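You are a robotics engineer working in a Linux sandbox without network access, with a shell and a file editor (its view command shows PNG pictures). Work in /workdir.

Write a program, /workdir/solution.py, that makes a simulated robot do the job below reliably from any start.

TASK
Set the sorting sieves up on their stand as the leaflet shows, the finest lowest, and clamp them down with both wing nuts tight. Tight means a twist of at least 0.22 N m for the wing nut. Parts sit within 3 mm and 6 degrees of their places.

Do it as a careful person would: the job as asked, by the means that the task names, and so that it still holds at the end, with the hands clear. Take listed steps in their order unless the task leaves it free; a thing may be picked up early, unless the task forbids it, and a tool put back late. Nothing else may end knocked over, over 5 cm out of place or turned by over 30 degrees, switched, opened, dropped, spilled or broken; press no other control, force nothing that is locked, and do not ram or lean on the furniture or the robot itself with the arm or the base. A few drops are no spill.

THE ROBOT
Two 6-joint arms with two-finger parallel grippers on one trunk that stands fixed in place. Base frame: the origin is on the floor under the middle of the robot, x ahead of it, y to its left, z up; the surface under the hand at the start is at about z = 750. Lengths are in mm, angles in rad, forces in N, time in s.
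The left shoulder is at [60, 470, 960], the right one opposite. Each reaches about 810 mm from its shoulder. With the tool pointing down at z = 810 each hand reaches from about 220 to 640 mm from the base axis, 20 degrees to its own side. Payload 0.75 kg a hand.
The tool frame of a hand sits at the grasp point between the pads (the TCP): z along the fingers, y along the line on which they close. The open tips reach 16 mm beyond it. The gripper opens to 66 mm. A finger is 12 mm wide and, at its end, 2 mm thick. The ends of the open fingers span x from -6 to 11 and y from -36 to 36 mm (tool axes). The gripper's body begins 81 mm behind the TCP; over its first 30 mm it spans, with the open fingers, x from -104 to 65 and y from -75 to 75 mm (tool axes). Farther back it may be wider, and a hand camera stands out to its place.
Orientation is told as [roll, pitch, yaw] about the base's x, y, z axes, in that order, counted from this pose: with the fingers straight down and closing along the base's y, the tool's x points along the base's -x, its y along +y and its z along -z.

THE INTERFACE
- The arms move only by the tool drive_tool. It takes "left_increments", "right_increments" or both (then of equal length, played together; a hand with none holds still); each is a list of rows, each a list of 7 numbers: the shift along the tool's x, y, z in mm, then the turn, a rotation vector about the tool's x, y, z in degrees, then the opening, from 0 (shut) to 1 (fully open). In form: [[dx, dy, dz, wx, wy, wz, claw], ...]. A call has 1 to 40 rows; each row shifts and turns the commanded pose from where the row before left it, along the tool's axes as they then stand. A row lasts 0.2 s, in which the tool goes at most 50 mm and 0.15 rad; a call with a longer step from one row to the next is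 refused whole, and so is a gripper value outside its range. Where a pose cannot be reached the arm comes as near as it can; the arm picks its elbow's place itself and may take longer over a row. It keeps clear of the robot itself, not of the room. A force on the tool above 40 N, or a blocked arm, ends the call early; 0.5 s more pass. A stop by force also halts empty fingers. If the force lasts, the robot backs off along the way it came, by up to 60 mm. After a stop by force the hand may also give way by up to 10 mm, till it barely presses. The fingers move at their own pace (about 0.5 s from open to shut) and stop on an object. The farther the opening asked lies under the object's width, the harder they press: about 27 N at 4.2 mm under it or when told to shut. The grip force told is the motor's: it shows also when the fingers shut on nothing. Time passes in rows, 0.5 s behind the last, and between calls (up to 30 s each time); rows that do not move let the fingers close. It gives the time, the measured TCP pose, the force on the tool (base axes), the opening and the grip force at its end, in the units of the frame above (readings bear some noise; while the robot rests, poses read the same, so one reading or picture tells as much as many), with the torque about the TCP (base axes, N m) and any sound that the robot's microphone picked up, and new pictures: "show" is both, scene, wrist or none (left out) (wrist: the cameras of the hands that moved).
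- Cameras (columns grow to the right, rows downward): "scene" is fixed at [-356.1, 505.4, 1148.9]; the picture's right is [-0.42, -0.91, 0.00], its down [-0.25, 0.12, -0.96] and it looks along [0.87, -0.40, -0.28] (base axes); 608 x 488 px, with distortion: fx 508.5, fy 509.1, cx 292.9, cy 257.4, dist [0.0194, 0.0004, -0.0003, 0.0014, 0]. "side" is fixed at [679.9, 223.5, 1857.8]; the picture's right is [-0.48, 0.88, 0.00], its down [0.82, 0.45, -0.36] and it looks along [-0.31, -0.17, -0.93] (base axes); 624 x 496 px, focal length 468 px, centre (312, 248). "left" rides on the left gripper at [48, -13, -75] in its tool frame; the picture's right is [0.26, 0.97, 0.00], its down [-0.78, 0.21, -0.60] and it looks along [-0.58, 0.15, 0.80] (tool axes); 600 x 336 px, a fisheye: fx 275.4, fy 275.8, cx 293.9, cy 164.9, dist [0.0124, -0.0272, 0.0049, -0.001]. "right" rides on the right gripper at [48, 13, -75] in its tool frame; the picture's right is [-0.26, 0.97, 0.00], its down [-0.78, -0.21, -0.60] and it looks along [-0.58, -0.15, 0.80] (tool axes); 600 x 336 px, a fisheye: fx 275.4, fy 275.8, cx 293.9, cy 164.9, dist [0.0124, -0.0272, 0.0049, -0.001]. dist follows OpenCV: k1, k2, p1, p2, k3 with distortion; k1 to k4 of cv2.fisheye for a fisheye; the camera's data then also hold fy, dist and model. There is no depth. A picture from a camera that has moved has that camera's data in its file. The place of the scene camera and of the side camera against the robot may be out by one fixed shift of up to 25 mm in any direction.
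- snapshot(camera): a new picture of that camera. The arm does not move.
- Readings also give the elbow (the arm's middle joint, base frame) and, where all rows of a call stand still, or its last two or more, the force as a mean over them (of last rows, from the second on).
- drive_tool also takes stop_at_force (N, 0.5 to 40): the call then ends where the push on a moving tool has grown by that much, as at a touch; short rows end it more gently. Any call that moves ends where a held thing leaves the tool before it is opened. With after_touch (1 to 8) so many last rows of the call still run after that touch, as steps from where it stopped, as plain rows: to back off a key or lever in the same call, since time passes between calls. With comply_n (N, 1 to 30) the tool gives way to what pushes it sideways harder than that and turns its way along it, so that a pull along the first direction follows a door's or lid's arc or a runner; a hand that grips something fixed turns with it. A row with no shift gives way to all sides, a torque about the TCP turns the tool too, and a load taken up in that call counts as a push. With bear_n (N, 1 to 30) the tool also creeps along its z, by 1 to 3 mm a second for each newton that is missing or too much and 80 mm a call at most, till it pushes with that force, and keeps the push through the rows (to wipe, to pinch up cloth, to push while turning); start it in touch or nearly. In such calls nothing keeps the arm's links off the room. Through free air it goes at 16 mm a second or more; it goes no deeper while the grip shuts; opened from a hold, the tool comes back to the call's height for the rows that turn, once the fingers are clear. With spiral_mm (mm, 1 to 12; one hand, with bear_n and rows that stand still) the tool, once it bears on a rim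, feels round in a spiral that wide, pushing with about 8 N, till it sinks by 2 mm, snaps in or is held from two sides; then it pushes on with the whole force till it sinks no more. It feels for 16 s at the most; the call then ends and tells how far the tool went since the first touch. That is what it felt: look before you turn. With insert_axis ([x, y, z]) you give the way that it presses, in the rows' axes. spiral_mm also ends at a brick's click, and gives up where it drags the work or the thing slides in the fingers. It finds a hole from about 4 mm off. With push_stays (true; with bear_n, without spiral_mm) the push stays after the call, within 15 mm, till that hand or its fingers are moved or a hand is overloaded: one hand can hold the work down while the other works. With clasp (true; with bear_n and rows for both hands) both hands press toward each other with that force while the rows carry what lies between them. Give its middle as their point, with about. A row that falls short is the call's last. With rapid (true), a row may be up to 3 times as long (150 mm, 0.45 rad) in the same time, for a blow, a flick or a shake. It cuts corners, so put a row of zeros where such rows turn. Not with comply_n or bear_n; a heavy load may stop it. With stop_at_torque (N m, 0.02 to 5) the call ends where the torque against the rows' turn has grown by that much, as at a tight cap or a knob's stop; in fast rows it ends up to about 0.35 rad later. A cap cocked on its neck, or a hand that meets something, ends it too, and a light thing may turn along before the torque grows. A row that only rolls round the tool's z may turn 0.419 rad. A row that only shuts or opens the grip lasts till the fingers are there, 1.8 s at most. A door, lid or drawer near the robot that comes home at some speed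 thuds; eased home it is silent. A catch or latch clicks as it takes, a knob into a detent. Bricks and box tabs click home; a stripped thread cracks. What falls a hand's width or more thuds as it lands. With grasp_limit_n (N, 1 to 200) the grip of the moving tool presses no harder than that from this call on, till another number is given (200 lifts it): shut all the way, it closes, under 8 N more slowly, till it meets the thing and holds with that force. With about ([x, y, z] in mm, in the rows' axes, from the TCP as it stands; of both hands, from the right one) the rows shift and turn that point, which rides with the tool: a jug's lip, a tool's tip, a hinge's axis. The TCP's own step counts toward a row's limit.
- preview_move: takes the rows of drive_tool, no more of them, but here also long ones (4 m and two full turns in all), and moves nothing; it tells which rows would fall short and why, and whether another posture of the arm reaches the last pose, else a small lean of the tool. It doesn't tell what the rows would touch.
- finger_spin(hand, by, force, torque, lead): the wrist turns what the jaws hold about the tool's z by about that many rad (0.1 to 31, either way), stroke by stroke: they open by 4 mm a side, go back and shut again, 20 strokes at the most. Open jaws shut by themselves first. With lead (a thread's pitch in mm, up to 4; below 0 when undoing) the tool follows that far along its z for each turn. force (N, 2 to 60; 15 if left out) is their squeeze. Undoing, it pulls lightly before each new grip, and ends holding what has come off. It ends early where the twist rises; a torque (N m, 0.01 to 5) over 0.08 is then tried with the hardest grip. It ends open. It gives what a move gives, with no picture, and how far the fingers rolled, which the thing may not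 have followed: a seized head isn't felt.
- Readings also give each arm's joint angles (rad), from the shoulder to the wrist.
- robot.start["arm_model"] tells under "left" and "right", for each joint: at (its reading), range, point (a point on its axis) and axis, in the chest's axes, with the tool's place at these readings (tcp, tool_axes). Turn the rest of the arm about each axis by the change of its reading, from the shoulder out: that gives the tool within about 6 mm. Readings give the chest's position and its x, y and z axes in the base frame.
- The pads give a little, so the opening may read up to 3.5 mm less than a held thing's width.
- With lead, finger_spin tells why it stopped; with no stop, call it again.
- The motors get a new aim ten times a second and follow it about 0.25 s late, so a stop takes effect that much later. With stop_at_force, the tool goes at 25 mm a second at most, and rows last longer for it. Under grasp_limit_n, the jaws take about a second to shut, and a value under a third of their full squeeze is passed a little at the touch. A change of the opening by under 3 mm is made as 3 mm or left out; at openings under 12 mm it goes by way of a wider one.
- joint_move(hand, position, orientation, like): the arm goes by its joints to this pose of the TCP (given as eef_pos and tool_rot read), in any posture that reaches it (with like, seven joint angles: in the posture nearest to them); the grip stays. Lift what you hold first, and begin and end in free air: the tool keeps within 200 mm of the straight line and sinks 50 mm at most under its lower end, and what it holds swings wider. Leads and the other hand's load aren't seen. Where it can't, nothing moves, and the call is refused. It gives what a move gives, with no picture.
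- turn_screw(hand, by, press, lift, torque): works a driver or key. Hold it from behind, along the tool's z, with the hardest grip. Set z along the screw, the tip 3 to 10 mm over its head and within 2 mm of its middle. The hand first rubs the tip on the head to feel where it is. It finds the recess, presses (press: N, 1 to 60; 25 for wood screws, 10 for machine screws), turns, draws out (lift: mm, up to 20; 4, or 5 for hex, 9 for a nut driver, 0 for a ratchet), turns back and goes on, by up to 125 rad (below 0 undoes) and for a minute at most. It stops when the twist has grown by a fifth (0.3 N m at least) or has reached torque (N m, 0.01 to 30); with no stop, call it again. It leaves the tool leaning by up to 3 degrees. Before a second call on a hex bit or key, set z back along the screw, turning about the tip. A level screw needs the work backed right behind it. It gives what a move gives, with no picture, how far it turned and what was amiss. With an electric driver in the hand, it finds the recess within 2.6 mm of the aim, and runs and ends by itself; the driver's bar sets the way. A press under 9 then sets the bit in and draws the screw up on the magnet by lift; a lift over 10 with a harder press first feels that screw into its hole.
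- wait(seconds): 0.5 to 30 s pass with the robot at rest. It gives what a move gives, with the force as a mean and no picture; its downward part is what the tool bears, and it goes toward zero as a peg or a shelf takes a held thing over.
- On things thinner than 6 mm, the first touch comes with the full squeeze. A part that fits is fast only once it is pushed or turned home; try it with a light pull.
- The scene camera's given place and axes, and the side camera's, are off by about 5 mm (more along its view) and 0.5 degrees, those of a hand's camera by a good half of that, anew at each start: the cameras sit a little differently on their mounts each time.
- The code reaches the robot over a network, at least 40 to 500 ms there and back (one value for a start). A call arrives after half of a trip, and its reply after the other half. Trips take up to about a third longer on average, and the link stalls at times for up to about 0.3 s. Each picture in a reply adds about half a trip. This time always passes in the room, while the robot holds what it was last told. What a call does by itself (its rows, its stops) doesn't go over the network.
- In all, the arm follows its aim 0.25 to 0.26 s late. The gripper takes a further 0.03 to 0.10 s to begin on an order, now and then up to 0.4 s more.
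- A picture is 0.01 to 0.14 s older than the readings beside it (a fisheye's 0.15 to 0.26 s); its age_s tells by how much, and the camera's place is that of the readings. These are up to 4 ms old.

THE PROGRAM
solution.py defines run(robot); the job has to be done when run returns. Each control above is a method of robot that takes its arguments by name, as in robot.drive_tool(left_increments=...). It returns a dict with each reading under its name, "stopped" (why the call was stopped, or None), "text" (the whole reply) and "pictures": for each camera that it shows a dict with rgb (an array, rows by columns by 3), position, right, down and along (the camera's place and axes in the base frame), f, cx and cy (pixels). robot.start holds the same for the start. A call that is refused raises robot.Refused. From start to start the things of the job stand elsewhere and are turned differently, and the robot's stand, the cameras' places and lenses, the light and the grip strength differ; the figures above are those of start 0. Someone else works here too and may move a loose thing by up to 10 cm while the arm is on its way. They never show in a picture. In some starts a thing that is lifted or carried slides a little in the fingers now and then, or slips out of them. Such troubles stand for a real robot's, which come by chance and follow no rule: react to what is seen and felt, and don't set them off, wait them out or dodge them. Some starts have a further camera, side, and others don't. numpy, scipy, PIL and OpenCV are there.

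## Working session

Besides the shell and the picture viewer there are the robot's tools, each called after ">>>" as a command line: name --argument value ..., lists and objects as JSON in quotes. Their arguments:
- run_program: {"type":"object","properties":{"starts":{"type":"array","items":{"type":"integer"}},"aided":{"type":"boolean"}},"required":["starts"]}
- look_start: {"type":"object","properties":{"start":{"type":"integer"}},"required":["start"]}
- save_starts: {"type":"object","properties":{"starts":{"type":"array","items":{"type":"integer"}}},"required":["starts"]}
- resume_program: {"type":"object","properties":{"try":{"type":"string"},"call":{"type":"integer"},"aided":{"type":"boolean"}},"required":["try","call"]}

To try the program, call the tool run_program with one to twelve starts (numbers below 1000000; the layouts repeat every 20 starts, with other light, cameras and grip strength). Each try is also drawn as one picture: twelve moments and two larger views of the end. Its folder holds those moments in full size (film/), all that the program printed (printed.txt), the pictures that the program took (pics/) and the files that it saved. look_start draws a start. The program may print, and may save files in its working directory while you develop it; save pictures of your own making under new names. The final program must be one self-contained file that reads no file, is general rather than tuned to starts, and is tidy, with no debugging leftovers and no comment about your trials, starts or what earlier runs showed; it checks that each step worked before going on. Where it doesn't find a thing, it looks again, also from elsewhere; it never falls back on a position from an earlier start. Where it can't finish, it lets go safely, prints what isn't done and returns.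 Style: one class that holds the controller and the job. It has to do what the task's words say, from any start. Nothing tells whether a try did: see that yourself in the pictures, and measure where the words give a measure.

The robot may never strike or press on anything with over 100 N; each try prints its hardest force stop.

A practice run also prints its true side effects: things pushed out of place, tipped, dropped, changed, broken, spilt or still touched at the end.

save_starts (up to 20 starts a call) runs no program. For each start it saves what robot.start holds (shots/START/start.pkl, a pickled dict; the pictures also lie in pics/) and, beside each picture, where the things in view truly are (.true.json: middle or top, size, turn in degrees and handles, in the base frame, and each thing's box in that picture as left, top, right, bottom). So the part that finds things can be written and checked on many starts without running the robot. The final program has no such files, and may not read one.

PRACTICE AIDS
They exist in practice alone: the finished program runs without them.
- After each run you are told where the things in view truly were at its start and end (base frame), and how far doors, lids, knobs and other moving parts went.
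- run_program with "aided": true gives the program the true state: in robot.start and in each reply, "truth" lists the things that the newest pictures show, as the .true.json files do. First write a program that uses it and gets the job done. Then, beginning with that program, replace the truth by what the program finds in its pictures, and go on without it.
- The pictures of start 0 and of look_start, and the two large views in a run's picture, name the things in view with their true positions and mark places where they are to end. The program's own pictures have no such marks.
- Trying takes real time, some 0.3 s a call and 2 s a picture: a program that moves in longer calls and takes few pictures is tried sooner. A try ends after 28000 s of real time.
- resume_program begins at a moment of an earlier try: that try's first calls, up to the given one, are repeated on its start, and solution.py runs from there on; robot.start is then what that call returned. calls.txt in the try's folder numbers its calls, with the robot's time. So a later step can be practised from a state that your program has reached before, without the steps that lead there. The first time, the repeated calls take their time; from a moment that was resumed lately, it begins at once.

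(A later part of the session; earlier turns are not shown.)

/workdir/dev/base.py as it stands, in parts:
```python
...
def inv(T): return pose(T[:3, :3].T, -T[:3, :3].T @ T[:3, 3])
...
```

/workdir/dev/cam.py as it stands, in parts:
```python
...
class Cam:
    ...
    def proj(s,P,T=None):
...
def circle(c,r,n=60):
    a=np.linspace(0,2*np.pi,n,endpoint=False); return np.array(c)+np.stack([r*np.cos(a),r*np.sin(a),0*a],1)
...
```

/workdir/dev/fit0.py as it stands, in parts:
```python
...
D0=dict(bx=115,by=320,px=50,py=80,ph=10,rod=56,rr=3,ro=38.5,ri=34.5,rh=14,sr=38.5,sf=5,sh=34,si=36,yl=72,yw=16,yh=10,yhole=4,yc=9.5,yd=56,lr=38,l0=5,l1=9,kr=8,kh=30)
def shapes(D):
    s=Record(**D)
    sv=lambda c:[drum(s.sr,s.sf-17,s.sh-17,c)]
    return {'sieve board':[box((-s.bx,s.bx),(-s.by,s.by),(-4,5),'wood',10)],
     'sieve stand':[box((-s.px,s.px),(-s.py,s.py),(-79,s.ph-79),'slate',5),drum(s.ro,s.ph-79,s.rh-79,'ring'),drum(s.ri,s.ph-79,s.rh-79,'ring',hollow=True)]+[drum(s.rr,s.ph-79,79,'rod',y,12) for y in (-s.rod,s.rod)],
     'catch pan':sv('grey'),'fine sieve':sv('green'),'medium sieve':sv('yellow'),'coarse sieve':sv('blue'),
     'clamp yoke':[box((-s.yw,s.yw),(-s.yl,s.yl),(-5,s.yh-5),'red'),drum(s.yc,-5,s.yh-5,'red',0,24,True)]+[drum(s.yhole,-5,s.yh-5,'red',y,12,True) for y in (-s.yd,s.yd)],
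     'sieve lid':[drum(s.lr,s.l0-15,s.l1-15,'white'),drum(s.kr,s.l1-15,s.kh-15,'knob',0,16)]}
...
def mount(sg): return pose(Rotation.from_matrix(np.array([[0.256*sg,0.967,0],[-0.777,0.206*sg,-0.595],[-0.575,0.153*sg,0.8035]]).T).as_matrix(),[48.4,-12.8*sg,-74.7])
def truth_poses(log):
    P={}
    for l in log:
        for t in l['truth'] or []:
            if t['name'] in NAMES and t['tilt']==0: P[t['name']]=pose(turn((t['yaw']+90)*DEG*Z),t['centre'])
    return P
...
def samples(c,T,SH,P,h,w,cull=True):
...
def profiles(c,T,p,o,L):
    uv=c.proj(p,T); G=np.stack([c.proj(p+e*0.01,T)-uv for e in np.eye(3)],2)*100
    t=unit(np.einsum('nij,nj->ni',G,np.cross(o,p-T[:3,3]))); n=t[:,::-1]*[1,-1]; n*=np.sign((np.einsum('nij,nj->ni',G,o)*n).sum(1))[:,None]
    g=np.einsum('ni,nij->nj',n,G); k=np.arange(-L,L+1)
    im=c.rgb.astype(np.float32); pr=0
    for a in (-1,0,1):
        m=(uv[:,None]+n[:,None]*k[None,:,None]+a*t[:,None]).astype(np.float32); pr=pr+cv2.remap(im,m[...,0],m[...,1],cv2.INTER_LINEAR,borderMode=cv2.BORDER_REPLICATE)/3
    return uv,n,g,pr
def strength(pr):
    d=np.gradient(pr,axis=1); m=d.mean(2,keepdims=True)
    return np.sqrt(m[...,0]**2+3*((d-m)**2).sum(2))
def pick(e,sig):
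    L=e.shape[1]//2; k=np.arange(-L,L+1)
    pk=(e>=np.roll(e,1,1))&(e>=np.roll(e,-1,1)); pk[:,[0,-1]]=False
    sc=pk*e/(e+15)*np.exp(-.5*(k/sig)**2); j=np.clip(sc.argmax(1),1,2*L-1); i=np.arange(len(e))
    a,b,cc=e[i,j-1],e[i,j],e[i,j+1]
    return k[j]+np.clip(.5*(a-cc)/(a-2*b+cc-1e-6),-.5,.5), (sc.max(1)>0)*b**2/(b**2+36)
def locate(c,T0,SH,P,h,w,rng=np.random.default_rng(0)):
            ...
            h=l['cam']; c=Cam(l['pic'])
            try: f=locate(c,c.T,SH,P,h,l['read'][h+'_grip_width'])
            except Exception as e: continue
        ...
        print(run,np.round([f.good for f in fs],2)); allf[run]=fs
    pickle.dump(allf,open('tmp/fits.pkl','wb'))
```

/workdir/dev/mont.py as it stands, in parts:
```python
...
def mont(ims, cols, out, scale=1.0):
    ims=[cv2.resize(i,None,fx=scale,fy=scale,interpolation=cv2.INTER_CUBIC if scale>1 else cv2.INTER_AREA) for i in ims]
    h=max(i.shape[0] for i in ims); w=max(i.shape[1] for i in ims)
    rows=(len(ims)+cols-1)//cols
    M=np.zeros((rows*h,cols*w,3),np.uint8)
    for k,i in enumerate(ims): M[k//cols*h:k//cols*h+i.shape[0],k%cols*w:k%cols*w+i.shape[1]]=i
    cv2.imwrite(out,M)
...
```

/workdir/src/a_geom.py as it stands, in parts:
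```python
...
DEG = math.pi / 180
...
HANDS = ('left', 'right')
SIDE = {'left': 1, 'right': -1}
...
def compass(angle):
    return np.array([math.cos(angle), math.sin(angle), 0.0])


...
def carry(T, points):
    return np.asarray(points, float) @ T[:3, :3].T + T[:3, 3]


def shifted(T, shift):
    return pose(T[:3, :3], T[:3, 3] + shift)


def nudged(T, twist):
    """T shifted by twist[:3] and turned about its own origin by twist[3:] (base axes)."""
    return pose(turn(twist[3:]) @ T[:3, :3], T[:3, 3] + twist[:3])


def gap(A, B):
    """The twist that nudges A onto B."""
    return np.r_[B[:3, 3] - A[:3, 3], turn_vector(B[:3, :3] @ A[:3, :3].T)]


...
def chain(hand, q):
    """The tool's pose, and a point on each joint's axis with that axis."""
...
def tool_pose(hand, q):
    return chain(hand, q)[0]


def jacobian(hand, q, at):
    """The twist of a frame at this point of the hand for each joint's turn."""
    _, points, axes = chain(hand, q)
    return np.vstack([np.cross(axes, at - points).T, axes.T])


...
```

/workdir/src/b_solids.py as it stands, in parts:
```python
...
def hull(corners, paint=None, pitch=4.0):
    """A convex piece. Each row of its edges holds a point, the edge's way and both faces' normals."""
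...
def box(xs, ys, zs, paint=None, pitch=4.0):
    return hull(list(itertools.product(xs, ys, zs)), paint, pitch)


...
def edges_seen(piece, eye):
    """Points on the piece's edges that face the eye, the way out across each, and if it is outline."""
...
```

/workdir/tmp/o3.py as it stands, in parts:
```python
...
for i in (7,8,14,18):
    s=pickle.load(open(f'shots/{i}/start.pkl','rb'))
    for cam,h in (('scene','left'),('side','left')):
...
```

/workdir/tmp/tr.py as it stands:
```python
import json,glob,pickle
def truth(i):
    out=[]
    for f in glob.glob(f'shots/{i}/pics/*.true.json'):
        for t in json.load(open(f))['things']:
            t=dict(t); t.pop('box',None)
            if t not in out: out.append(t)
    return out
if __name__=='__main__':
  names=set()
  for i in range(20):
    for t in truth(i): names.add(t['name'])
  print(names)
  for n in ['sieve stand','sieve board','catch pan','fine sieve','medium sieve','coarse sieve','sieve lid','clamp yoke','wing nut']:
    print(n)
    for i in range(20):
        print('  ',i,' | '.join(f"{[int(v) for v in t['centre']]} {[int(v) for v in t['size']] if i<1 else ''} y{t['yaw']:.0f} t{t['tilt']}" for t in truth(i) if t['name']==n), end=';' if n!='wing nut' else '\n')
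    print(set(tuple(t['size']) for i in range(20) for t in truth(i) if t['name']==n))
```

View /workdir/tmp/m.png

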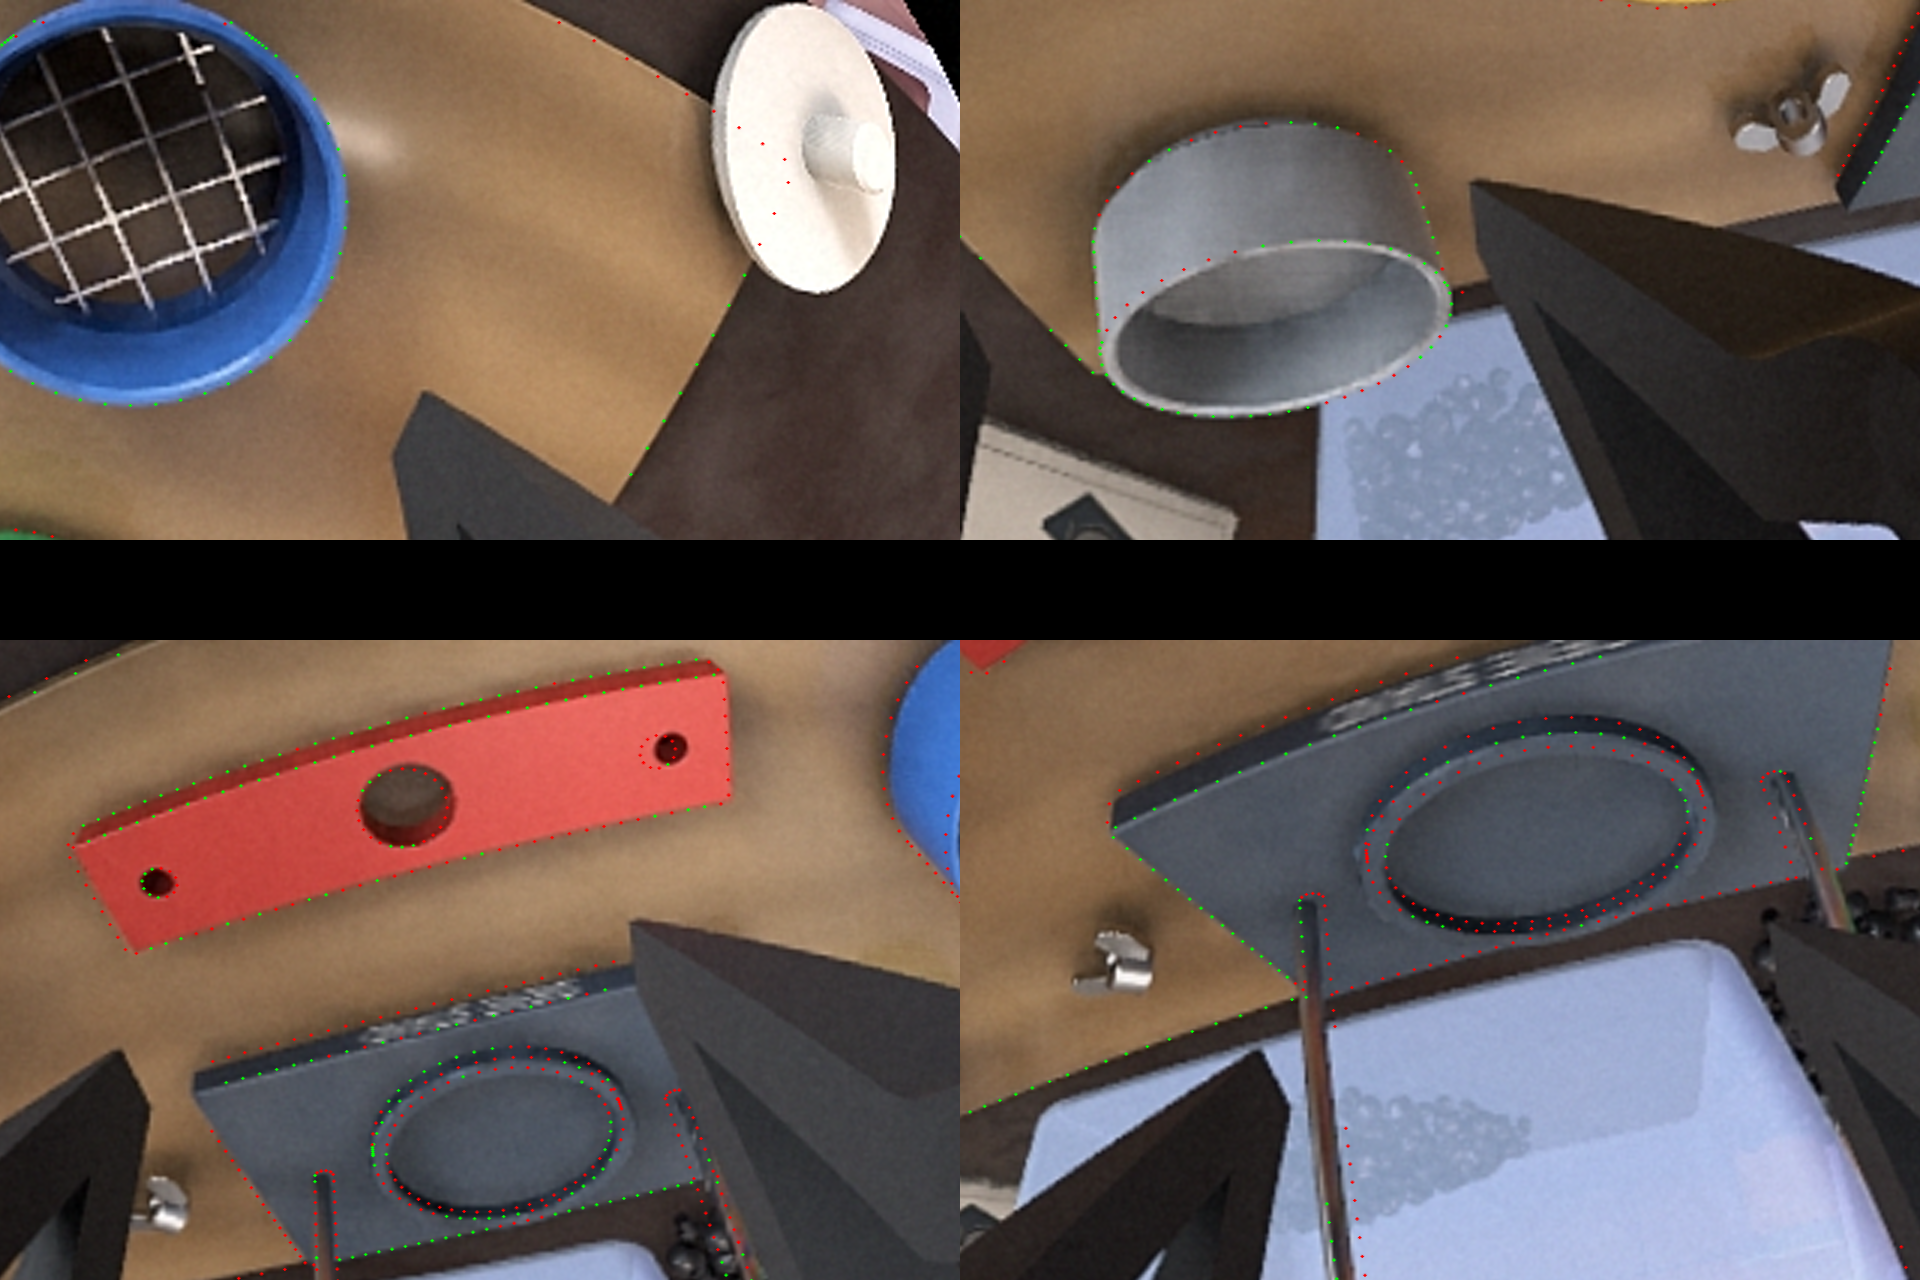

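```bash
cd /workdir; export OMP_NUM_THREADS=1 OPENBLAS_NUM_THREADS=1; cat > dev/ba.py <<'E'
from fit0 import *
allf=pickle.load(open('tmp/fits.pkl','rb'))
D=dict(D0,ph=8.01,rod=58,yd=58,ro=40,ri=35,rh=13,bh=9)
import fit0
_sh=shapes
def shapes(D):
    S=_sh(D); S['sieve board']=[box((-D['bx'],D['bx']),(-D['by'],D['by']),(5-D['bh'],5),'wood',10)]; return S
keys=[k for k in D if k!='si']; logs={r:pickle.load(open(f'runs/{r}/log.pkl','rb')) for r in allf}
cams=[(r,h) for r in allf for h in HANDS]; K={c:np.zeros(6) for c in cams}; nd=len(keys); N=nd+6*len(cams)
def cam(r,f,k):
    c=Cam(logs[r][f.i]['pic']); c.f=c.f*(1+k[0])*[1,1+k[4]]; c.c=c.c+k[1:3]; c.k=c.k+[k[3],0,0,0]; return c
for it,sig in enumerate((2.5,2,1.5,1.2,1,.8,.7,.6)):
    SH=shapes(D); SHd=[shapes(dict(D,**{k:D[k]+1e-5})) for k in keys]
    A=np.zeros((N,N)); b=np.zeros(N); back=[]; rs=[]
    for r,fs in allf.items():
        for f in fs:
            k=K[r,f.h]; c=cam(r,f,k); w=logs[r][f.i]['read'][f.h+'_grip_width']
            if it in (2,4): f.T=locate(c,f.T0,SH,f.P,f.h,w).T
            pa=samples(c,f.T,SH,f.P,f.h,w,False)[0]; p,o,ol,nm,pt=samples(c,f.T,SH,f.P,f.h,w)
            idx={x.tobytes():i for i,x in enumerate(pa)}; sel=[idx[x.tobytes()] for x in p]
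            uv,n,g,pr=profiles(c,f.T,p,o,8); res,wt=pick(strength(pr),sig*1.7)
            Jg=np.zeros((len(p),N))
            if it in (0,2,4,6) or not hasattr(f,'dp') or len(f.dp[0])!=len(pa):
                f.dp=[]
                for S in SHd:
                    pb=samples(c,f.T,S,f.P,f.h,w,False)[0]; f.dp.append(np.clip((pb-pa)/1e-5,-2,2) if len(pb)==len(pa) else 0*pa)
            for j in range(nd): Jg[:,j]=(f.dp[j][sel]*g).sum(1)
            o0=nd+6*cams.index((r,f.h))
            for j in range(5): Jg[:,o0+j]=((cam(r,f,k+np.eye(6)[j]*1e-5).proj(p,f.T)-uv)*n).sum(1)/1e-5
            Yi,Yo=pr[:,6].mean(1),pr[:,10].mean(1); Jg[:,o0+5]=(Yi-Yo)/(Yi+Yo+1); res=res-Jg[:,o0+5]*k[5]
            J=-np.c_[g,np.cross(p-f.T[:3,3],g)]; W=wt/(1+(res/sig)**2)**2
            Hc=J.T@(J*W[:,None])+np.diag(np.r_[[20.]*3,[.1]*3]**-2); B=J.T@(Jg*W[:,None]); bc=J.T@(W*res); Hi=np.linalg.inv(Hc)
            f.__dict__.update(H=Hc,uv=uv,n=n,r=res,W=W,wt=wt,p=p,o=o,ol=ol,nm=nm,pt=pt,g=g,pr=pr,good=float((abs(res[ol])<1).mean()))
            if f.good>.5 or it<2:
                A+=Jg.T@(Jg*W[:,None])-B.T@Hi@B; b+=Jg.T@(W*res)-B.T@Hi@bc
            back.append((f,Hi,B,bc)); rs.append(res[ol])
    x0=np.r_[[D[k]-dict(D0,bh=9)[k] for k in keys],np.concatenate([K[c] for c in cams])]
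    sd=np.r_[[.01 if k in ('px','py','yl','by') else 5 for k in keys],np.tile([.03,8,8,.03,.01,2],len(cams))]
    x=np.linalg.solve(A+np.diag(sd**-2),b-x0/sd**2)*1.3
    for j,k in enumerate(keys): D[k]+=x[j]
    for j,c in enumerate(cams): K[c]+=x[nd+6*j:nd+6*j+6]
    for f,Hi,B,bc in back: f.T=nudged(f.T,Hi@(bc-B@x))
    print(it,np.median(abs(np.concatenate(rs))))
print({k:round(float(v),2) for k,v in D.items()})
for c in cams: print(c,np.round(K[c]*[100,1,1,100,100,1],2))
for r,fs in allf.items():
    print(r,np.round([f.good for f in fs],2))
    for f in fs: del f.dp
pickle.dump((allf,D,K),open('tmp/ba.pkl','wb'))
E
time python3 dev/ba.py
```

```text
0 0.6651448011398315
1 0.3892957508612942
2 0.28152549260960186
3 0.26870254924976333
4 0.26629648144956564
5 0.24189689986518864
6 0.22927707605742942
7 0.21908493246558927
{'bx': 114.67, 'by': 320.0, 'px': 50.0, 'py': 79.97, 'ph': 11.12, 'rod': 58.06, 'rr': 2.87, 'ro': 38.91, 'ri': 38.41, 'rh': 15.47, 'sr': 37.82, 'sf': 6.32, 'sh': 35.13, 'si': 36.0, 'yl': 71.99, 'yw': 15.88, 'yh': 9.55, 'yhole': 3.71, 'yc': 10.12, 'yd': 58.06, 'lr': 38.02, 'l0': 8.16, 'l1': 11.11, 'kr': 7.91, 'kh': 30.71, 'bh': 0.54}
('002_start0', 'left') [-0.42 -0.49 -2.18 -0.11 -0.24  0.23]
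('002_start0', 'right') [-0.25  0.71 -1.92  0.   -0.2   0.23]
('003_start8', 'left') [-0.5  -0.48 -3.05  0.02 -0.24  0.38]
('003_start8', 'right') [-0.45  1.64 -3.65  0.17 -0.15  0.59]
('003_start19', 'left') [-0.49 -0.33 -2.08  0.14 -0.13  0.38]
('003_start19', 'right') [-0.08  1.03 -2.23 -0.03 -0.18  0.54]
('003_start13', 'left') [-0.74 -0.41 -2.33  0.06 -0.18  0.57]
('003_start13', 'right') [-0.08  0.56 -2.25 -0.02 -0.18  0.27]
002_start0 [0.83 0.98 0.89 0.84 0.86 0.83 0.9  0.91 0.96 0.73 0.95 0.92 0.89 0.79 0.84 0.86 0.86 0.78 0.87]
003_start8 [0.9  0.82 0.83 0.9  0.82 0.87 0.8  0.88 0.78 0.9  0.83 0.89 0.85 0.88 0.85 0.97 0.85 0.89 0.83 0.78 0.87 0.84 0.81 0.84 0.91 0.84 0.87 0.83 0.78 0.92 0.87
 0.9  0.86 0.82 0.78 0.89 0.83 0.84 0.91 0.86 0.92 0.95 0.83 0.86 0.92 0.91 0.89 0.79 0.78]
003_start19 [0.9  0.87 0.83 0.83 0.77 0.89 0.82 0.87 0.8  0.86 0.83 0.81 0.85 0.86 0.83 0.95 0.9  0.85 0.91 0.82 0.83 0.9  0.82 0.92 0.78 0.8  0.88 0.96 0.85 0.85 0.82
 0.92 0.88 0.88 0.84 0.84 0.86 0.81 0.9  0.86 0.86 0.82 0.86 0.86 0.86 0.82 0.74 0.87 0.93]
003_start13 [0.87 0.86 0.88 0.91 0.88 0.77 0.83 0.89 0.91 0.8  0.91 0.86 0.84 0.83 0.89 0.92 0.82 0.87 0.84 0.82 0.83 0.81 0.87 0.9  0.81 0.86 0.85 0.86 0.84 0.89 0.89
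 0.84 0.84 0.87 0.82 0.85 0.85 0.84 0.87 0.86 0.79 0.86 0.87 0.85 0.86 0.86 0.88 0.97 0.86]
real	1m51.698s
user	1m50.792s
sys	0m0.715s
```

```bash
cd /workdir; export OMP_NUM_THREADS=1 OPENBLAS_NUM_THREADS=1; sed -e "s/^allf=pickle.load(open('tmp\/fits.pkl','rb'))/allf=pickle.load(open('tmp\/ba.pkl','rb'))[0]/" -e "s/^D=dict.*/D0.update(ph=10,rod=58,yd=58,ro=39.5,ri=35.5,rh=15,sr=38,sf=5.5,yc=10,yhole=3.7,l0=7,l1=10); D=dict(D0,bh=0.01)/" -e "s/dict(D0,bh=9)/dict(D0,bh=0.01)/" -e "s/(2.5,2,1.5,1.2,1,.8,.7,.6)/(1.2,1,.8,.7,.6)/" -e "s/if it in (2,4): f.T=/if it in (0,): f.T=/" -e "s/'tmp\/ba.pkl','wb'/'tmp\/ba2.pkl','wb'/" -e "s/('px','py','yl','by')/('by','bh')/" -e "s/\[.03,8,8,.03,.01,2\]/[1e-6,1e-4,1e-4,1e-6,1e-6,2]/" dev/ba.py > dev/ba2.py; sed -e "s/\[1e-6,1e-4,1e-4,1e-6,1e-6,2\]/[.03,8,8,.03,.01,2]/" -e "s/ba2.pkl/ba3.pkl/" -e "s/('by','bh')/('by','bh','sh','yh','kh')/" dev/ba2.py > dev/ba3.py; (python3 dev/ba2.py | head -14 > tmp/ba2.txt) & python3 dev/ba3.py > tmp/ba3.txt; wait; cat tmp/ba2.txt; head -14 tmp/ba3.txt; ls tmp/*.pkl
```

```text
0 0.3062427341938019
1 0.2939312875796367
2 0.2448257809895808
3 0.22136059651687645
4 0.21126933620061758
{'bx': 114.75, 'by': 319.99, 'px': 49.91, 'py': 79.52, 'ph': 11.74, 'rod': 58.03, 'rr': 2.9, 'ro': 39.62, 'ri': 36.03, 'rh': 17.7, 'sr': 37.95, 'sf': 6.78, 'sh': 35.06, 'si': 36.0, 'yl': 71.83, 'yw': 15.86, 'yh': 10.07, 'yhole': 3.72, 'yc': 10.12, 'yd': 58.0, 'lr': 38.03, 'l0': 8.04, 'l1': 10.85, 'kr': 8.1, 'kh': 30.39, 'bh': 0.01}
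('002_start0', 'left') [-0.    0.   -0.   -0.    0.    0.25]
('002_start0', 'right') [-0.    0.   -0.   -0.   -0.    0.29]
('003_start8', 'left') [-0.   0.  -0.  -0.  -0.   0.4]
('003_start8', 'right') [ 0.    0.   -0.    0.    0.    0.58]
('003_start19', 'left') [-0.   -0.   -0.   -0.   -0.    0.39]
('003_start19', 'right') [ 0.    0.   -0.    0.   -0.    0.51]
('003_start13', 'left') [-0.    0.   -0.   -0.   -0.    0.58]
('003_start13', 'right') [ 0.  -0.  -0.   0.  -0.   0.3]
0 0.3062427341938019
1 0.27371470319150126
2 0.2624307138158243
3 0.2521358737854391
4 0.24328162388029648
{'bx': 114.64, 'by': 319.99, 'px': 49.9, 'py': 79.46, 'ph': 11.31, 'rod': 57.97, 'rr': 2.9, 'ro': 39.62, 'ri': 36.01, 'rh': 17.28, 'sr': 38.05, 'sf': 6.45, 'sh': 34.03, 'si': 36.0, 'yl': 71.78, 'yw': 15.79, 'yh': 9.98, 'yhole': 3.73, 'yc': 10.13, 'yd': 57.94, 'lr': 37.99, 'l0': 7.62, 'l1': 10.61, 'kr': 8.08, 'kh': 30.0, 'bh': 0.01}
('002_start0', 'left') [-0.18  1.53 -2.04 -0.15 -0.04  0.29]
('002_start0', 'right') [ 0.11  2.01 -1.5  -0.23  0.25  0.38]
('003_start8', 'left') [-0.17  0.06 -2.01 -0.03 -0.13  0.42]
('003_start8', 'right') [-0.13 -0.23 -2.45  0.16 -0.01  0.6 ]
('003_start19', 'left') [-0.24 -0.38 -1.03 -0.02 -0.04  0.42]
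('003_start19', 'right') [ 0.1   1.38 -1.55 -0.15  0.    0.53]
('003_start13', 'left') [-0.3  -0.22 -1.37 -0.06 -0.    0.66]
('003_start13', 'right') [ 0.11 -0.28 -0.79 -0.15  0.    0.33]
tmp/ba.pkl
tmp/ba2.pkl
tmp/ba3.pkl
tmp/fits.pkl
```

```bash
cd /workdir; export OMP_NUM_THREADS=1 OPENBLAS_NUM_THREADS=1
cat > tmp/k1.py <<'E'
import sys; sys.path.insert(0,'/workdir/dev')
from fit0 import *
from scipy.optimize import least_squares
np.set_printoptions(precision=1,suppress=True,linewidth=170)
allf,D,K=pickle.load(open('tmp/ba2.pkl','rb'))
def grav(h,q):
    T,pts,ax=chain(h,q); m=[(0.8,(pts[0]+pts[2])/2+ (pts[2]-pts[0])*.2,1),(0.75,pts[2]+(pts[3]-pts[2])*.6,2),(0.8,carry(T,[-15,0,-115]),5)]
    tau=np.zeros(6)
    for mass,c,j in m: tau[:j+1]+=(np.cross(c-pts,[0,0,-9.81*mass/1000])*ax).sum(1)[:j+1]
    return tau
out={}
for r,fs in allf.items():
  for h in HANDS:
    F=[f for f in fs if f.h==h and np.sqrt(np.linalg.eigvalsh(np.linalg.inv(f.H)[:3,:3]).max())<2.5]
    if len(F)<12: continue
    M=mount(SIDE[h]); tau=[grav(h,f.q) for f in F]
    def res(x,raw=False):
        o=[]
        for f,t in zip(F,tau):
            q=f.q+x[:6]/1000+np.r_[0,x[6:11]]*t/1000+np.r_[0,0,0,x[17:20]]*np.tanh(t/.02)/1000; T=tool_pose(h,q)@nudged(M,x[11:17]*[1,1,1,.001,.001,.001]); g=gap(T,f.T)
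            J=jacobian(h,q,T[:3,3]); C=np.linalg.inv(f.H)+J@J.T*.001**2+np.diag([.1]*3+[1e-7]*3)
            o.append(np.r_[np.linalg.solve(J,g)*1000,g*[1,1,1,1e3,1e3,1e3]] if raw else np.linalg.solve(np.linalg.cholesky(C),g))
        return np.array(o) if raw else np.r_[np.concatenate(o),x/np.r_[[50]*6,[30]*5,[4]*3,[6]*3,[20]*3]]
    s=least_squares(res,np.zeros(20),loss='soft_l1'); x=s.x; R=res(x,True)
    print(r,h,len(F),'off',x[:6],'comp',x[6:11],'mount',x[11:17],'lash',x[17:]); print('    rms joints',R[:,:6].std(0),'cart',R[:,6:].std(0))
    if r=='003_start13' and h=='right': print(np.c_[R,np.array(tau)*10])
E
python3 tmp/k1.py
```

```text
002_start0 right 12 off [-4.  -2.4  1.9 14.9 -4.  -4.7] comp [-0.2  0.2 11.8 -1.5 -0.3] mount [ 1.3  3.6  0.6  1.5 -8.1 -0.3] lash [ 0.   1.5 -6.8]
    rms joints [1.3 1.3 2.4 3.  2.1 3.1] cart [0.3 0.3 0.3 1.  2.5 0.8]
003_start8 left 25 off [ 23.1   4.7  -5.4 -44.8  18.4 -16.4] comp [-0.5  0.6 -7.5 -5.8 -9.6] mount [-4.8  1.4  0.5  5.1 -4.9 -0.3] lash [-0.8  6.4 -0.7]
    rms joints [2.2 4.1 9.2 4.6 8.2 6.2] cart [0.8 0.8 1.  2.5 3.3 1.4]
003_start8 right 24 off [  5.7   4.5  15.5 -24.9  12.7   5.4] comp [ 0.4 -6.3 -6.6  3.6  0.9] mount [ 1.4  3.7  0.8 -1.9 -1.1 -0.2] lash [-0.7 -0.9  0.7]
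    rms joints [2.1 2.2 4.3 3.8 4.  4.3] cart [0.6 0.6 0.8 1.9 2.3 2. ]
003_start19 left 25 off [-28.1  10.8  -2.   78.5   2.2  15.9] comp [-0.3 -2.1 -6.7 -3.2 12.9] mount [ 2.6 -1.1  1.2 -1.4 -3.9  0.3] lash [ 1.5  1.3 -1.7]
    rms joints [4.8 3.  4.3 7.1 3.6 7.7] cart [1.3 1.  0.6 3.3 3.9 1.4]
003_start19 right 24 off [  4.7  10.2  -3.8 -27.3  17.4  31.7] comp [-0.1 -1.4 -5.6 -0.9  5.1] mount [ 3.1  1.9  1.2  3.  -5.6  0.3] lash [-0.1 -0.  -0.1]
    rms joints [2.3 2.6 5.5 2.4 4.2 2.9] cart [0.7 0.6 0.8 1.4 2.2 0.8]
003_start13 left 23 off [  7.5   9.2  -4.1   2.5  27.6 -17.4] comp [-0.3 -1.  -4.5 -1.1 -7.8] mount [-0.2  4.   2.3  1.9 -2.8 -0.5] lash [-0.3 -1.   0.6]
    rms joints [2.1 2.5 5.7 2.7 4.  3. ] cart [0.6 0.8 0.7 1.4 2.  1.2]
003_start13 right 24 off [  9.   -4.   28.1 -17.6 -12.6 -52.6] comp [ 0.6 -6.4 -7.1 -5.6  1.1] mount [-0.   3.4  0.8  5.  -7.1 -0.8] lash [0.7 1.4 0.4]
    rms joints [2.6 4.2 4.1 4.  4.7 4.7] cart [0.7 0.4 0.8 3.1 2.7 1.3]
[[  2.1  -8.    7.8  -1.4  -6.3   1.8  -1.7  -0.1  -0.3   0.3  -6.   -0.7   0.   32.8  37.   -1.9   2.2   0.1]
 [ -0.5   0.7  -1.9  -0.4   0.7   0.9   0.4   0.4   0.2   0.7  -0.6  -1.3   0.   54.4  31.1   2.4   1.   -0.1]
 [  1.1  -0.2   3.3  -6.8  -4.2   6.3  -0.1  -0.2  -0.6   1.2  -4.1   0.7   0.   55.   32.    2.7   0.4   0.3]
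 [  2.4   1.2   2.3  -7.8  -0.2  10.4  -0.3  -0.1  -0.8   0.1  -4.   -1.8   0.   51.5  30.3   3.2  -0.7   0.4]
 [  0.5  -6.7   8.3   0.7  -7.3   0.5  -1.3  -0.6  -0.3   3.8  -4.3  -0.2   0.   39.7  36.1   0.9   0.8   0.1]
 [  1.8   1.7   0.4  -3.    1.5   3.6  -0.3   0.   -0.7  -2.4  -0.6  -0.2   0.   41.9  31.7   2.6   0.9   0.4]
 [ -2.6  -1.1   4.    3.5  -6.8  -3.5   0.2  -0.6  -0.4   3.9  -1.2  -1.1   0.   36.1  32.9   1.1   3.    0.5]
 [  2.8  -2.1   5.6  -3.8  -3.3   3.1  -1.1  -0.2  -0.9  -2.   -2.5   0.9   0.   61.7  37.7   1.    1.9   0.1]
 [  4.8   6.1   2.1  -7.4   0.9   8.5  -1.1   0.2  -2.5  -4.8  -4.8   1.7   0.   50.2  30.    3.7  -2.    0.6]
 [  1.2   0.8  -3.8   6.3   4.8  -6.7   0.1   0.6   0.6  -2.6  -0.5  -0.7   0.   40.   29.2   2.    0.3  -0.3]
 [  1.8  -5.8   7.4  -0.8  -8.6  -1.7  -1.3  -0.4   0.2   4.5  -5.6   3.6   0.   54.4  36.1   0.9   1.    0.2]
 [  2.5  -4.9   8.9  -1.3  -9.9   2.3  -1.3  -0.2  -0.5   4.   -4.4   0.4   0.   62.1  36.3   0.9   0.7   0.1]
 [  0.7   4.   -0.9   1.8  -0.6  -1.2  -0.5   0.1  -1.5  -3.4   1.9   0.8   0.   59.7  29.3   4.1  -2.3   0. ]
 [  1.8  -0.7   2.6  -5.4   0.5   5.5  -0.5  -0.5  -0.6  -2.8  -1.4  -0.4   0.   45.3  34.    1.7   2.6   0.2]
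 [  1.7   2.7  -1.6  -0.7   3.6   0.2  -0.1   0.3  -0.1  -4.   -0.9   0.    0.   32.9  32.    2.    1.   -0.6]
 [  2.7   0.4  -3.6  -3.8   2.3   3.6  -0.1   0.8   1.   -2.1  -2.7  -0.    0.   65.7  37.1  -1.2   1.1  -0.1]
 [  1.    3.7  -2.    2.9   4.2   0.   -0.4   0.2  -0.6  -4.2   2.3  -3.    0.   44.7  33.3   2.6   0.7  -0.7]
 [  2.9  -7.3   4.9  -2.7  -3.8   3.8  -1.4   0.2   0.7  -0.2  -6.5  -0.4   0.   43.1  36.4  -1.2   1.1   0. ]
 [  7.7   4.1  -1.6  -1.6   7.4   6.7  -1.2   1.   -0.1  -6.   -0.1  -1.1   0.   25.9  34.6   2.5   0.4  -0.5]
 [  3.3  -6.5   8.8  -1.6  -8.2   3.   -1.8  -0.1  -0.3   1.7  -5.   -1.1   0.   50.2  37.4  -0.7   2.    0.4]
 [  7.5  -0.4   5.3 -10.1  -3.7  11.9  -1.7   0.4  -1.5  -2.2  -4.3   1.1   0.   37.3  36.8   2.    2.4   0.4]
 [  2.2   4.   -0.7  -0.    3.    3.1  -0.6   0.3  -1.   -4.5   1.   -1.9   0.   45.5  34.9   3.    0.9  -0.3]
 [ -4.3  -8.6   7.6   4.9  -4.8  -8.2  -1.4  -0.5  -0.3   3.3  -8.6  -0.4   0.   26.   35.1  -3.1   0.4   0.3]
 [ -0.7  -0.3  -1.6  -5.9  -0.7   5.1   0.9   0.3   0.5   1.6  -4.1  -1.4   0.   50.9  31.7   1.5   2.5   0.2]]
```

```bash
cd /workdir; export OMP_NUM_THREADS=1 OPENBLAS_NUM_THREADS=1; python3 -c "import matplotlib; print(matplotlib.__version__)"; cat > tmp/c1.py <<'E'
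import sys; sys.path.insert(0,'/workdir/dev'); sys.path.insert(0,'/workdir/tmp')
from fit0 import *
from tr import truth
allf,D,K=pickle.load(open('tmp/ba2.pkl','rb'))
SH=shapes(D); SH['sieve board']=[box((-114.8,114.8),(-320,320),(4.9,5),'wood',10)]
F=[(r,f) for r,fs in allf.items() for f in fs]; st=[]
for i in range(20):
    s=pickle.load(open(f'shots/{i}/start.pkl','rb')); P=truth_poses([dict(truth=truth(i))])
    for h in HANDS:
        c=Cam(s['pictures'][h]); f=locate(c,c.T,SH,P,h,66); f.h=h; f.s=i; f.P=P; f.good=float((abs(f.r[f.ol])<1).mean()); st.append(f)
        if f.good>.6: F.append((i,f))
print(np.round([f.good for f in st],2)); pickle.dump(st,open('tmp/st.pkl','wb'))
col=dict(wood=(60,120,180),slate=(110,80,50),grey=(170,170,170),green=(0,255,0),yellow=(0,230,230),blue=(255,80,0),red=(0,0,255),white=(255,255,255))
A=np.zeros((800,900,3),np.uint8); B=A.copy(); W={}
for r,f in F:
    m=(f.pt=='wood')&f.ol&(abs(f.r)<1)
    if m.sum()>10: W.setdefault((r,f.h),[]).append(np.median(f.pr[m,2],0))
for k,v in W.items():
    if len(v)>1: print(k,np.median(v,0).round(),np.std(v,0).round())
print([np.median(v,0).astype(int).tolist() for v in W.values()])
for r,f in F:
    if (r,f.h) not in W: continue
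    w=np.log(np.median(W[r,f.h],0)+10); m=f.ol&(abs(f.r)<1)
    for c,p in zip(f.pr[m,5],f.pt[m]):
        if p in col:
            l=np.log(c+10)-w; a,b,y=l[0]-l[1],l[2]-l[1],l.mean()
            for im,(u,v) in ((A,(400+a*350,450-b*280)),(B,(450+y*250,550-(b-a)*250))):
                if 0<=u<900 and 0<=v<800: im[int(v),int(u)]=col[p]
for k in np.arange(-1.5,2.1,.25):
    cv2.putText(A,f'{k}',(int(400+k*350),795),0,.35,(255,255,255)); cv2.putText(A,f'{k}',(0,int(450-k*280)),0,.35,(255,255,255))
    cv2.putText(B,f'{k}',(int(450+k*250),795),0,.35,(255,255,255)); cv2.putText(B,f'{k}',(0,int(550-k*250)),0,.35,(255,255,255))
cv2.imwrite('tmp/m.png',np.hstack([A,B]))
E
python3 tmp/c1.py
```

```text
[0.92 0.95 0.87 0.93 0.81 0.88 0.82 0.86 0.89 0.82 0.83 0.94 0.82 0.9  0.95 0.95 0.9  0.95 0.89 0.88 0.93 0.92 0.87 0.9  0.94 0.96 0.87 0.85 0.89 0.97 0.8
 0.94 0.81 0.87 0.88 0.89 0.86 0.83 0.9  0.92]
('002_start0', 'left') [162. 127.  92.] [22. 18. 11.]
('002_start0', 'right') [133. 103.  76.] [12.  9.  6.]
('003_start8', 'left') [157. 126.  95.] [16. 11.  8.]
('003_start8', 'right') [193. 158. 120.] [17. 15. 11.]
('003_start19', 'left') [121. 106.  86.] [8. 9. 6.]
('003_start19', 'right') [138. 114.  89.] [13. 10.  7.]
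('003_start13', 'left') [144. 121. 102.] [15. 11.  9.]
('003_start13', 'right') [123. 118. 103.] [13. 12. 11.]
[[161, 127, 91], [132, 102, 76], [156, 125, 94], [193, 158, 119], [120, 106, 86], [137, 114, 88], [143, 120, 101], [123, 118, 103], [146, 113, 84], [139, 112, 80], [159, 130, 102], [152, 121, 90], [188, 148, 113], [198, 143, 101], [176, 144, 114], [154, 126, 95], [164, 140, 108], [142, 119, 89], [165, 132, 96], [157, 118, 77], [160, 134, 99], [182, 147, 105], [147, 117, 88], [156, 130, 97], [166, 133, 98], [203, 170, 124], [226, 188, 162], [177, 142, 110], [197, 162, 119], [187, 155, 112], [179, 145, 109], [156, 127, 102], [193, 162, 124], [189, 147, 104], [169, 145, 117], [118, 121, 103], [191, 147, 107], [166, 133, 95], [187, 144, 104], [184, 144, 99], [175, 138, 101], [166, 133, 97], [158, 127, 101], [132, 97, 74], [175, 140, 102], [188, 148, 102], [134, 119, 97], [139, 113, 83]]Traceback (most recent call last):
  File "<string>", line 1, in <module>
    import matplotlib; print(matplotlib.__version__)
    ^^^^^^^^^^^^^^^^^
ModuleNotFoundError: No module named 'matplotlib'
```

View /workdir/tmp/m.png

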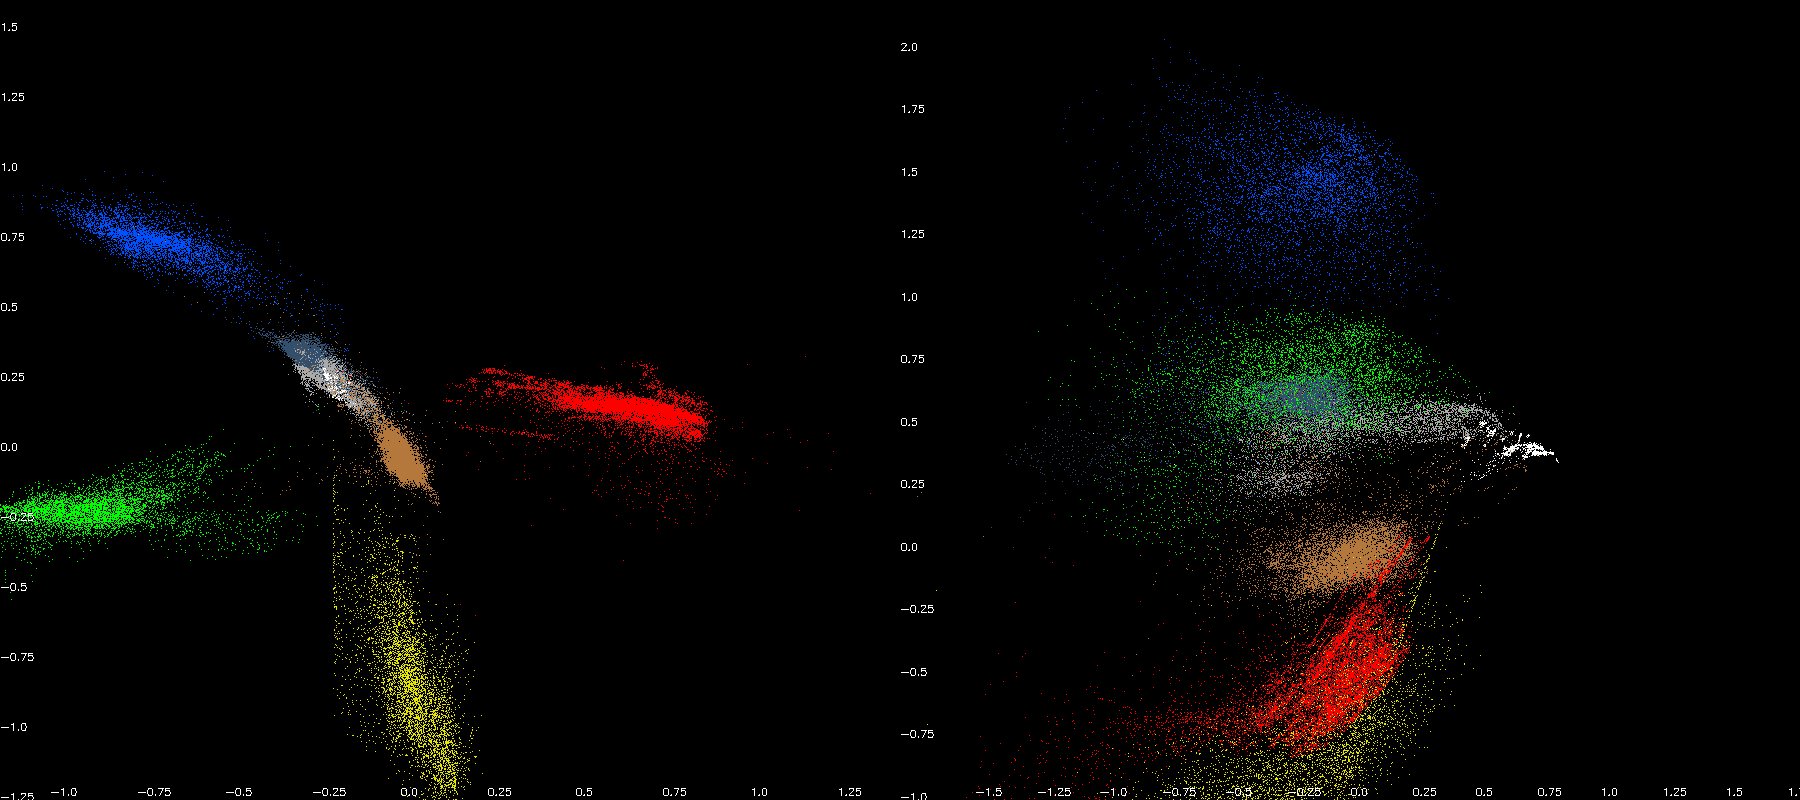

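```bash
cd /workdir; export OMP_NUM_THREADS=1 OPENBLAS_NUM_THREADS=1; cat > tmp/n1.py <<'E'
import sys; sys.path.insert(0,'/workdir/dev')
from fit0 import *
allf,D,K=pickle.load(open('tmp/ba2.pkl','rb'))
log=pickle.load(open('runs/002_start0/log.pkl','rb')); ims=[]
for f in allf['002_start0']:
    if f.i in (8,9,10,11):
        c=Cam(log[f.i]['pic']); s=11; g=(np.arange(44*s)+.5)/s-22; U,V=np.meshgrid(g,-g); a=-174*DEG
        P=np.array([332,-308,768])+U[...,None]*compass(a)+V[...,None]*compass(a+math.pi/2)
        m=c.proj(P,f.T).astype(np.float32); im=cv2.remap(np.ascontiguousarray(c.rgb[:,:,::-1]),m[...,0],m[...,1],cv2.INTER_CUBIC)
        for u in range(-20,21,5):
            for v in range(-20,21,5): cv2.circle(im,((u+22)*s,(v+22)*s),2 if u or v else 4,(0,255,255),-1)
        e=f.T[:3,3]-[332,-308,768]; print(f.i,e@compass(a),e@compass(a+math.pi/2),e[2]); ims.append(im)
mont(ims,4,'tmp/m.png')
E
python3 tmp/n1.py
cat > tmp/f1.py <<'E'
import sys; sys.path.insert(0,'/workdir/dev')
from fit0 import *
np.set_printoptions(precision=2,suppress=True,linewidth=170)
D=dict(w0=4.4,t0=2.,w1=15.,yi=7.,yo=26.,yi0=0.)
def tip(D,side):
    s=Record(**D); return [(2.75+sx*w,side*(33+y),z) for w,y,z in [(s.w0,s.yi0,15.5),(s.w0,s.t0,15.5),(s.w1,s.yi,-37),(s.w1,s.yo,-37)] for sx in (-1,1)]
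def smp(D,T):
    o=[edges_seen(hull(tip(D,s),None,1.5),T[:3,3]) for s in (-1,1)]; p,o,ol=[np.concatenate(x) for x in zip(*o)]; m=ol&(p[:,2]>-24); return p[m],o[m]
V=[]
for i in range(20):
    s=pickle.load(open(f'shots/{i}/start.pkl','rb'))
    for h in HANDS: V.append(Record(c=Cam(s['pictures'][h]),h=h,T=mount(SIDE[h]),n=i))
for r in ('003_start8','003_start19','003_start13','002_start0'):
    log=pickle.load(open(f'runs/{r}/log.pkl','rb'))
    for h in HANDS:
        ls=[l for l in log if l['cam']==h and l['read'][h+'_grip_width']==66]; c=Cam(ls[0]['pic']); c.rgb=np.mean([l['pic']['rgb'] for l in ls],0); V.append(Record(c=c,h=h,T=mount(SIDE[h]),n=r))
G=np.array(list(itertools.product(*[np.arange(-7,7.1,.5)]*3)))
for v in V:
    for _ in range(2):
        p,o=smp(D,v.T); uv,n,g,pr=profiles(v.c,v.T,p,o,45); e=strength(pr); e=gaussian_filter1d(e/(e+6),1.5,axis=1); e-=gaussian_filter1d(e,6,axis=1)
        sc=e[np.arange(len(p)),np.clip(np.rint(-G@g.T).astype(int)+45,0,90)].sum(1); v.T=shifted(v.T,G[sc.argmax()])
keys=list(D); sd=np.r_[[5]*3,[.003]*3]
for sig in (4,3,3,2,2,1.5,1,1,.7,.7):
    A=np.eye(6)*.01; b=np.zeros(6); back=[]
    for v in V:
        p,o=smp(D,v.T); uv,n,g,pr=profiles(v.c,v.T,p,o,10); r,wt=pick(strength(pr),sig*1.5); W=wt/(1+(r/sig)**2)**2
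        Jg=np.stack([((smp(dict(D,**{k:D[k]+1e-5}),v.T)[0]-p)*g).sum(1)/1e-5 for k in keys],1); v.good=(abs(r)<1).mean()
        J=-np.c_[g,np.cross(p-v.T[:3,3],g)]; Hi=np.linalg.inv(J.T@(J*W[:,None])+np.diag(sd**-2)*4); B=J.T@(Jg*W[:,None]); bc=J.T@(W*r)-4*gap(mount(SIDE[v.h]),v.T)/sd**2
        if abs(Jg).max()>50: B=B*0
        elif v.good>.6 or sig>2: A+=Jg.T@(Jg*W[:,None])-B.T@Hi@B; b+=Jg.T@(W*r)-B.T@Hi@bc
        back.append((v,Hi,B,bc))
    x=np.linalg.solve(A,b)
    for j,k in enumerate(keys): D[k]+=x[j]
    for v,Hi,B,bc in back: v.T=nudged(v.T,Hi@(bc-B@x))
print({k:round(float(x),2) for k,x in D.items()}); print(np.array([v.good for v in V]))
for h in HANDS:
    g=np.array([gap(mount(SIDE[h]),v.T) for v in V[:40] if v.h==h and v.good>.7])*[1,1,1,1e3,1e3,1e3]; print(h,len(g),g.mean(0),g.std(0),abs(g).max(0))
for v in V[40:]: print(v.n,v.h,gap(mount(SIDE[v.h]),v.T)*[1,1,1,1e3,1e3,1e3])
E
python3 tmp/f1.py
```

```text
8 46.17862038393923 -25.101004061380017 121.38792380165455
9 41.698554319359744 27.771664812422138 118.87649252988888
10 -5.325736143921546 50.45661640032767 118.5722458145907
11 -46.14608580696054 24.908502515179364 119.01732910408464
{'w0': 5.64, 't0': 1.07, 'w1': 16.1, 'yi': 7.16, 'yo': 23.55, 'yi0': -0.78}
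[0.77 0.63 0.75 0.77 0.77 0.77 0.71 0.76 0.77 0.74 0.75 0.72 0.71 0.74 0.73 0.66 0.76 0.77 0.68 0.7  0.74 0.73 0.73 0.7  0.77 0.66 0.78 0.63 0.75 0.74 0.75 0.71 0.7
 0.76 0.74 0.68 0.77 0.61 0.73 0.66 0.66 0.66 0.63 0.66 0.73 0.62 0.7  0.77]
left 18 [-1.69  0.93  1.19  0.03 -0.02 -0.07] [2.24 1.45 3.6  0.57 0.23 0.99] [5.95 4.09 8.18 1.1  0.4  1.98]
right 12 [-0.8   1.26 -0.63 -0.05 -0.14 -0.02] [1.66 2.52 2.09 0.56 0.23 0.95] [3.69 4.97 5.   1.18 0.43 1.88]
003_start8 left [-4.06  0.49 -4.44 -0.18 -0.38  0.32]
003_start8 right [ 2.6   3.62 -4.17  0.06  0.32 -0.22]
003_start19 left [ 3.09 -0.06  0.05 -0.02  0.08  0.05]
003_start19 right [ 4.5   1.89 -3.99 -0.43  0.18  0.71]
003_start13 left [-1.06  3.96  3.58  0.12  0.16 -0.41]
003_start13 right [ 0.08  2.56 -1.63  0.07 -0.12 -0.17]
002_start0 left [-3.22 -0.    4.95  0.08 -0.13 -0.01]
002_start0 right [ 0.28  2.75  2.04 -1.28 -0.13  1.87]
```

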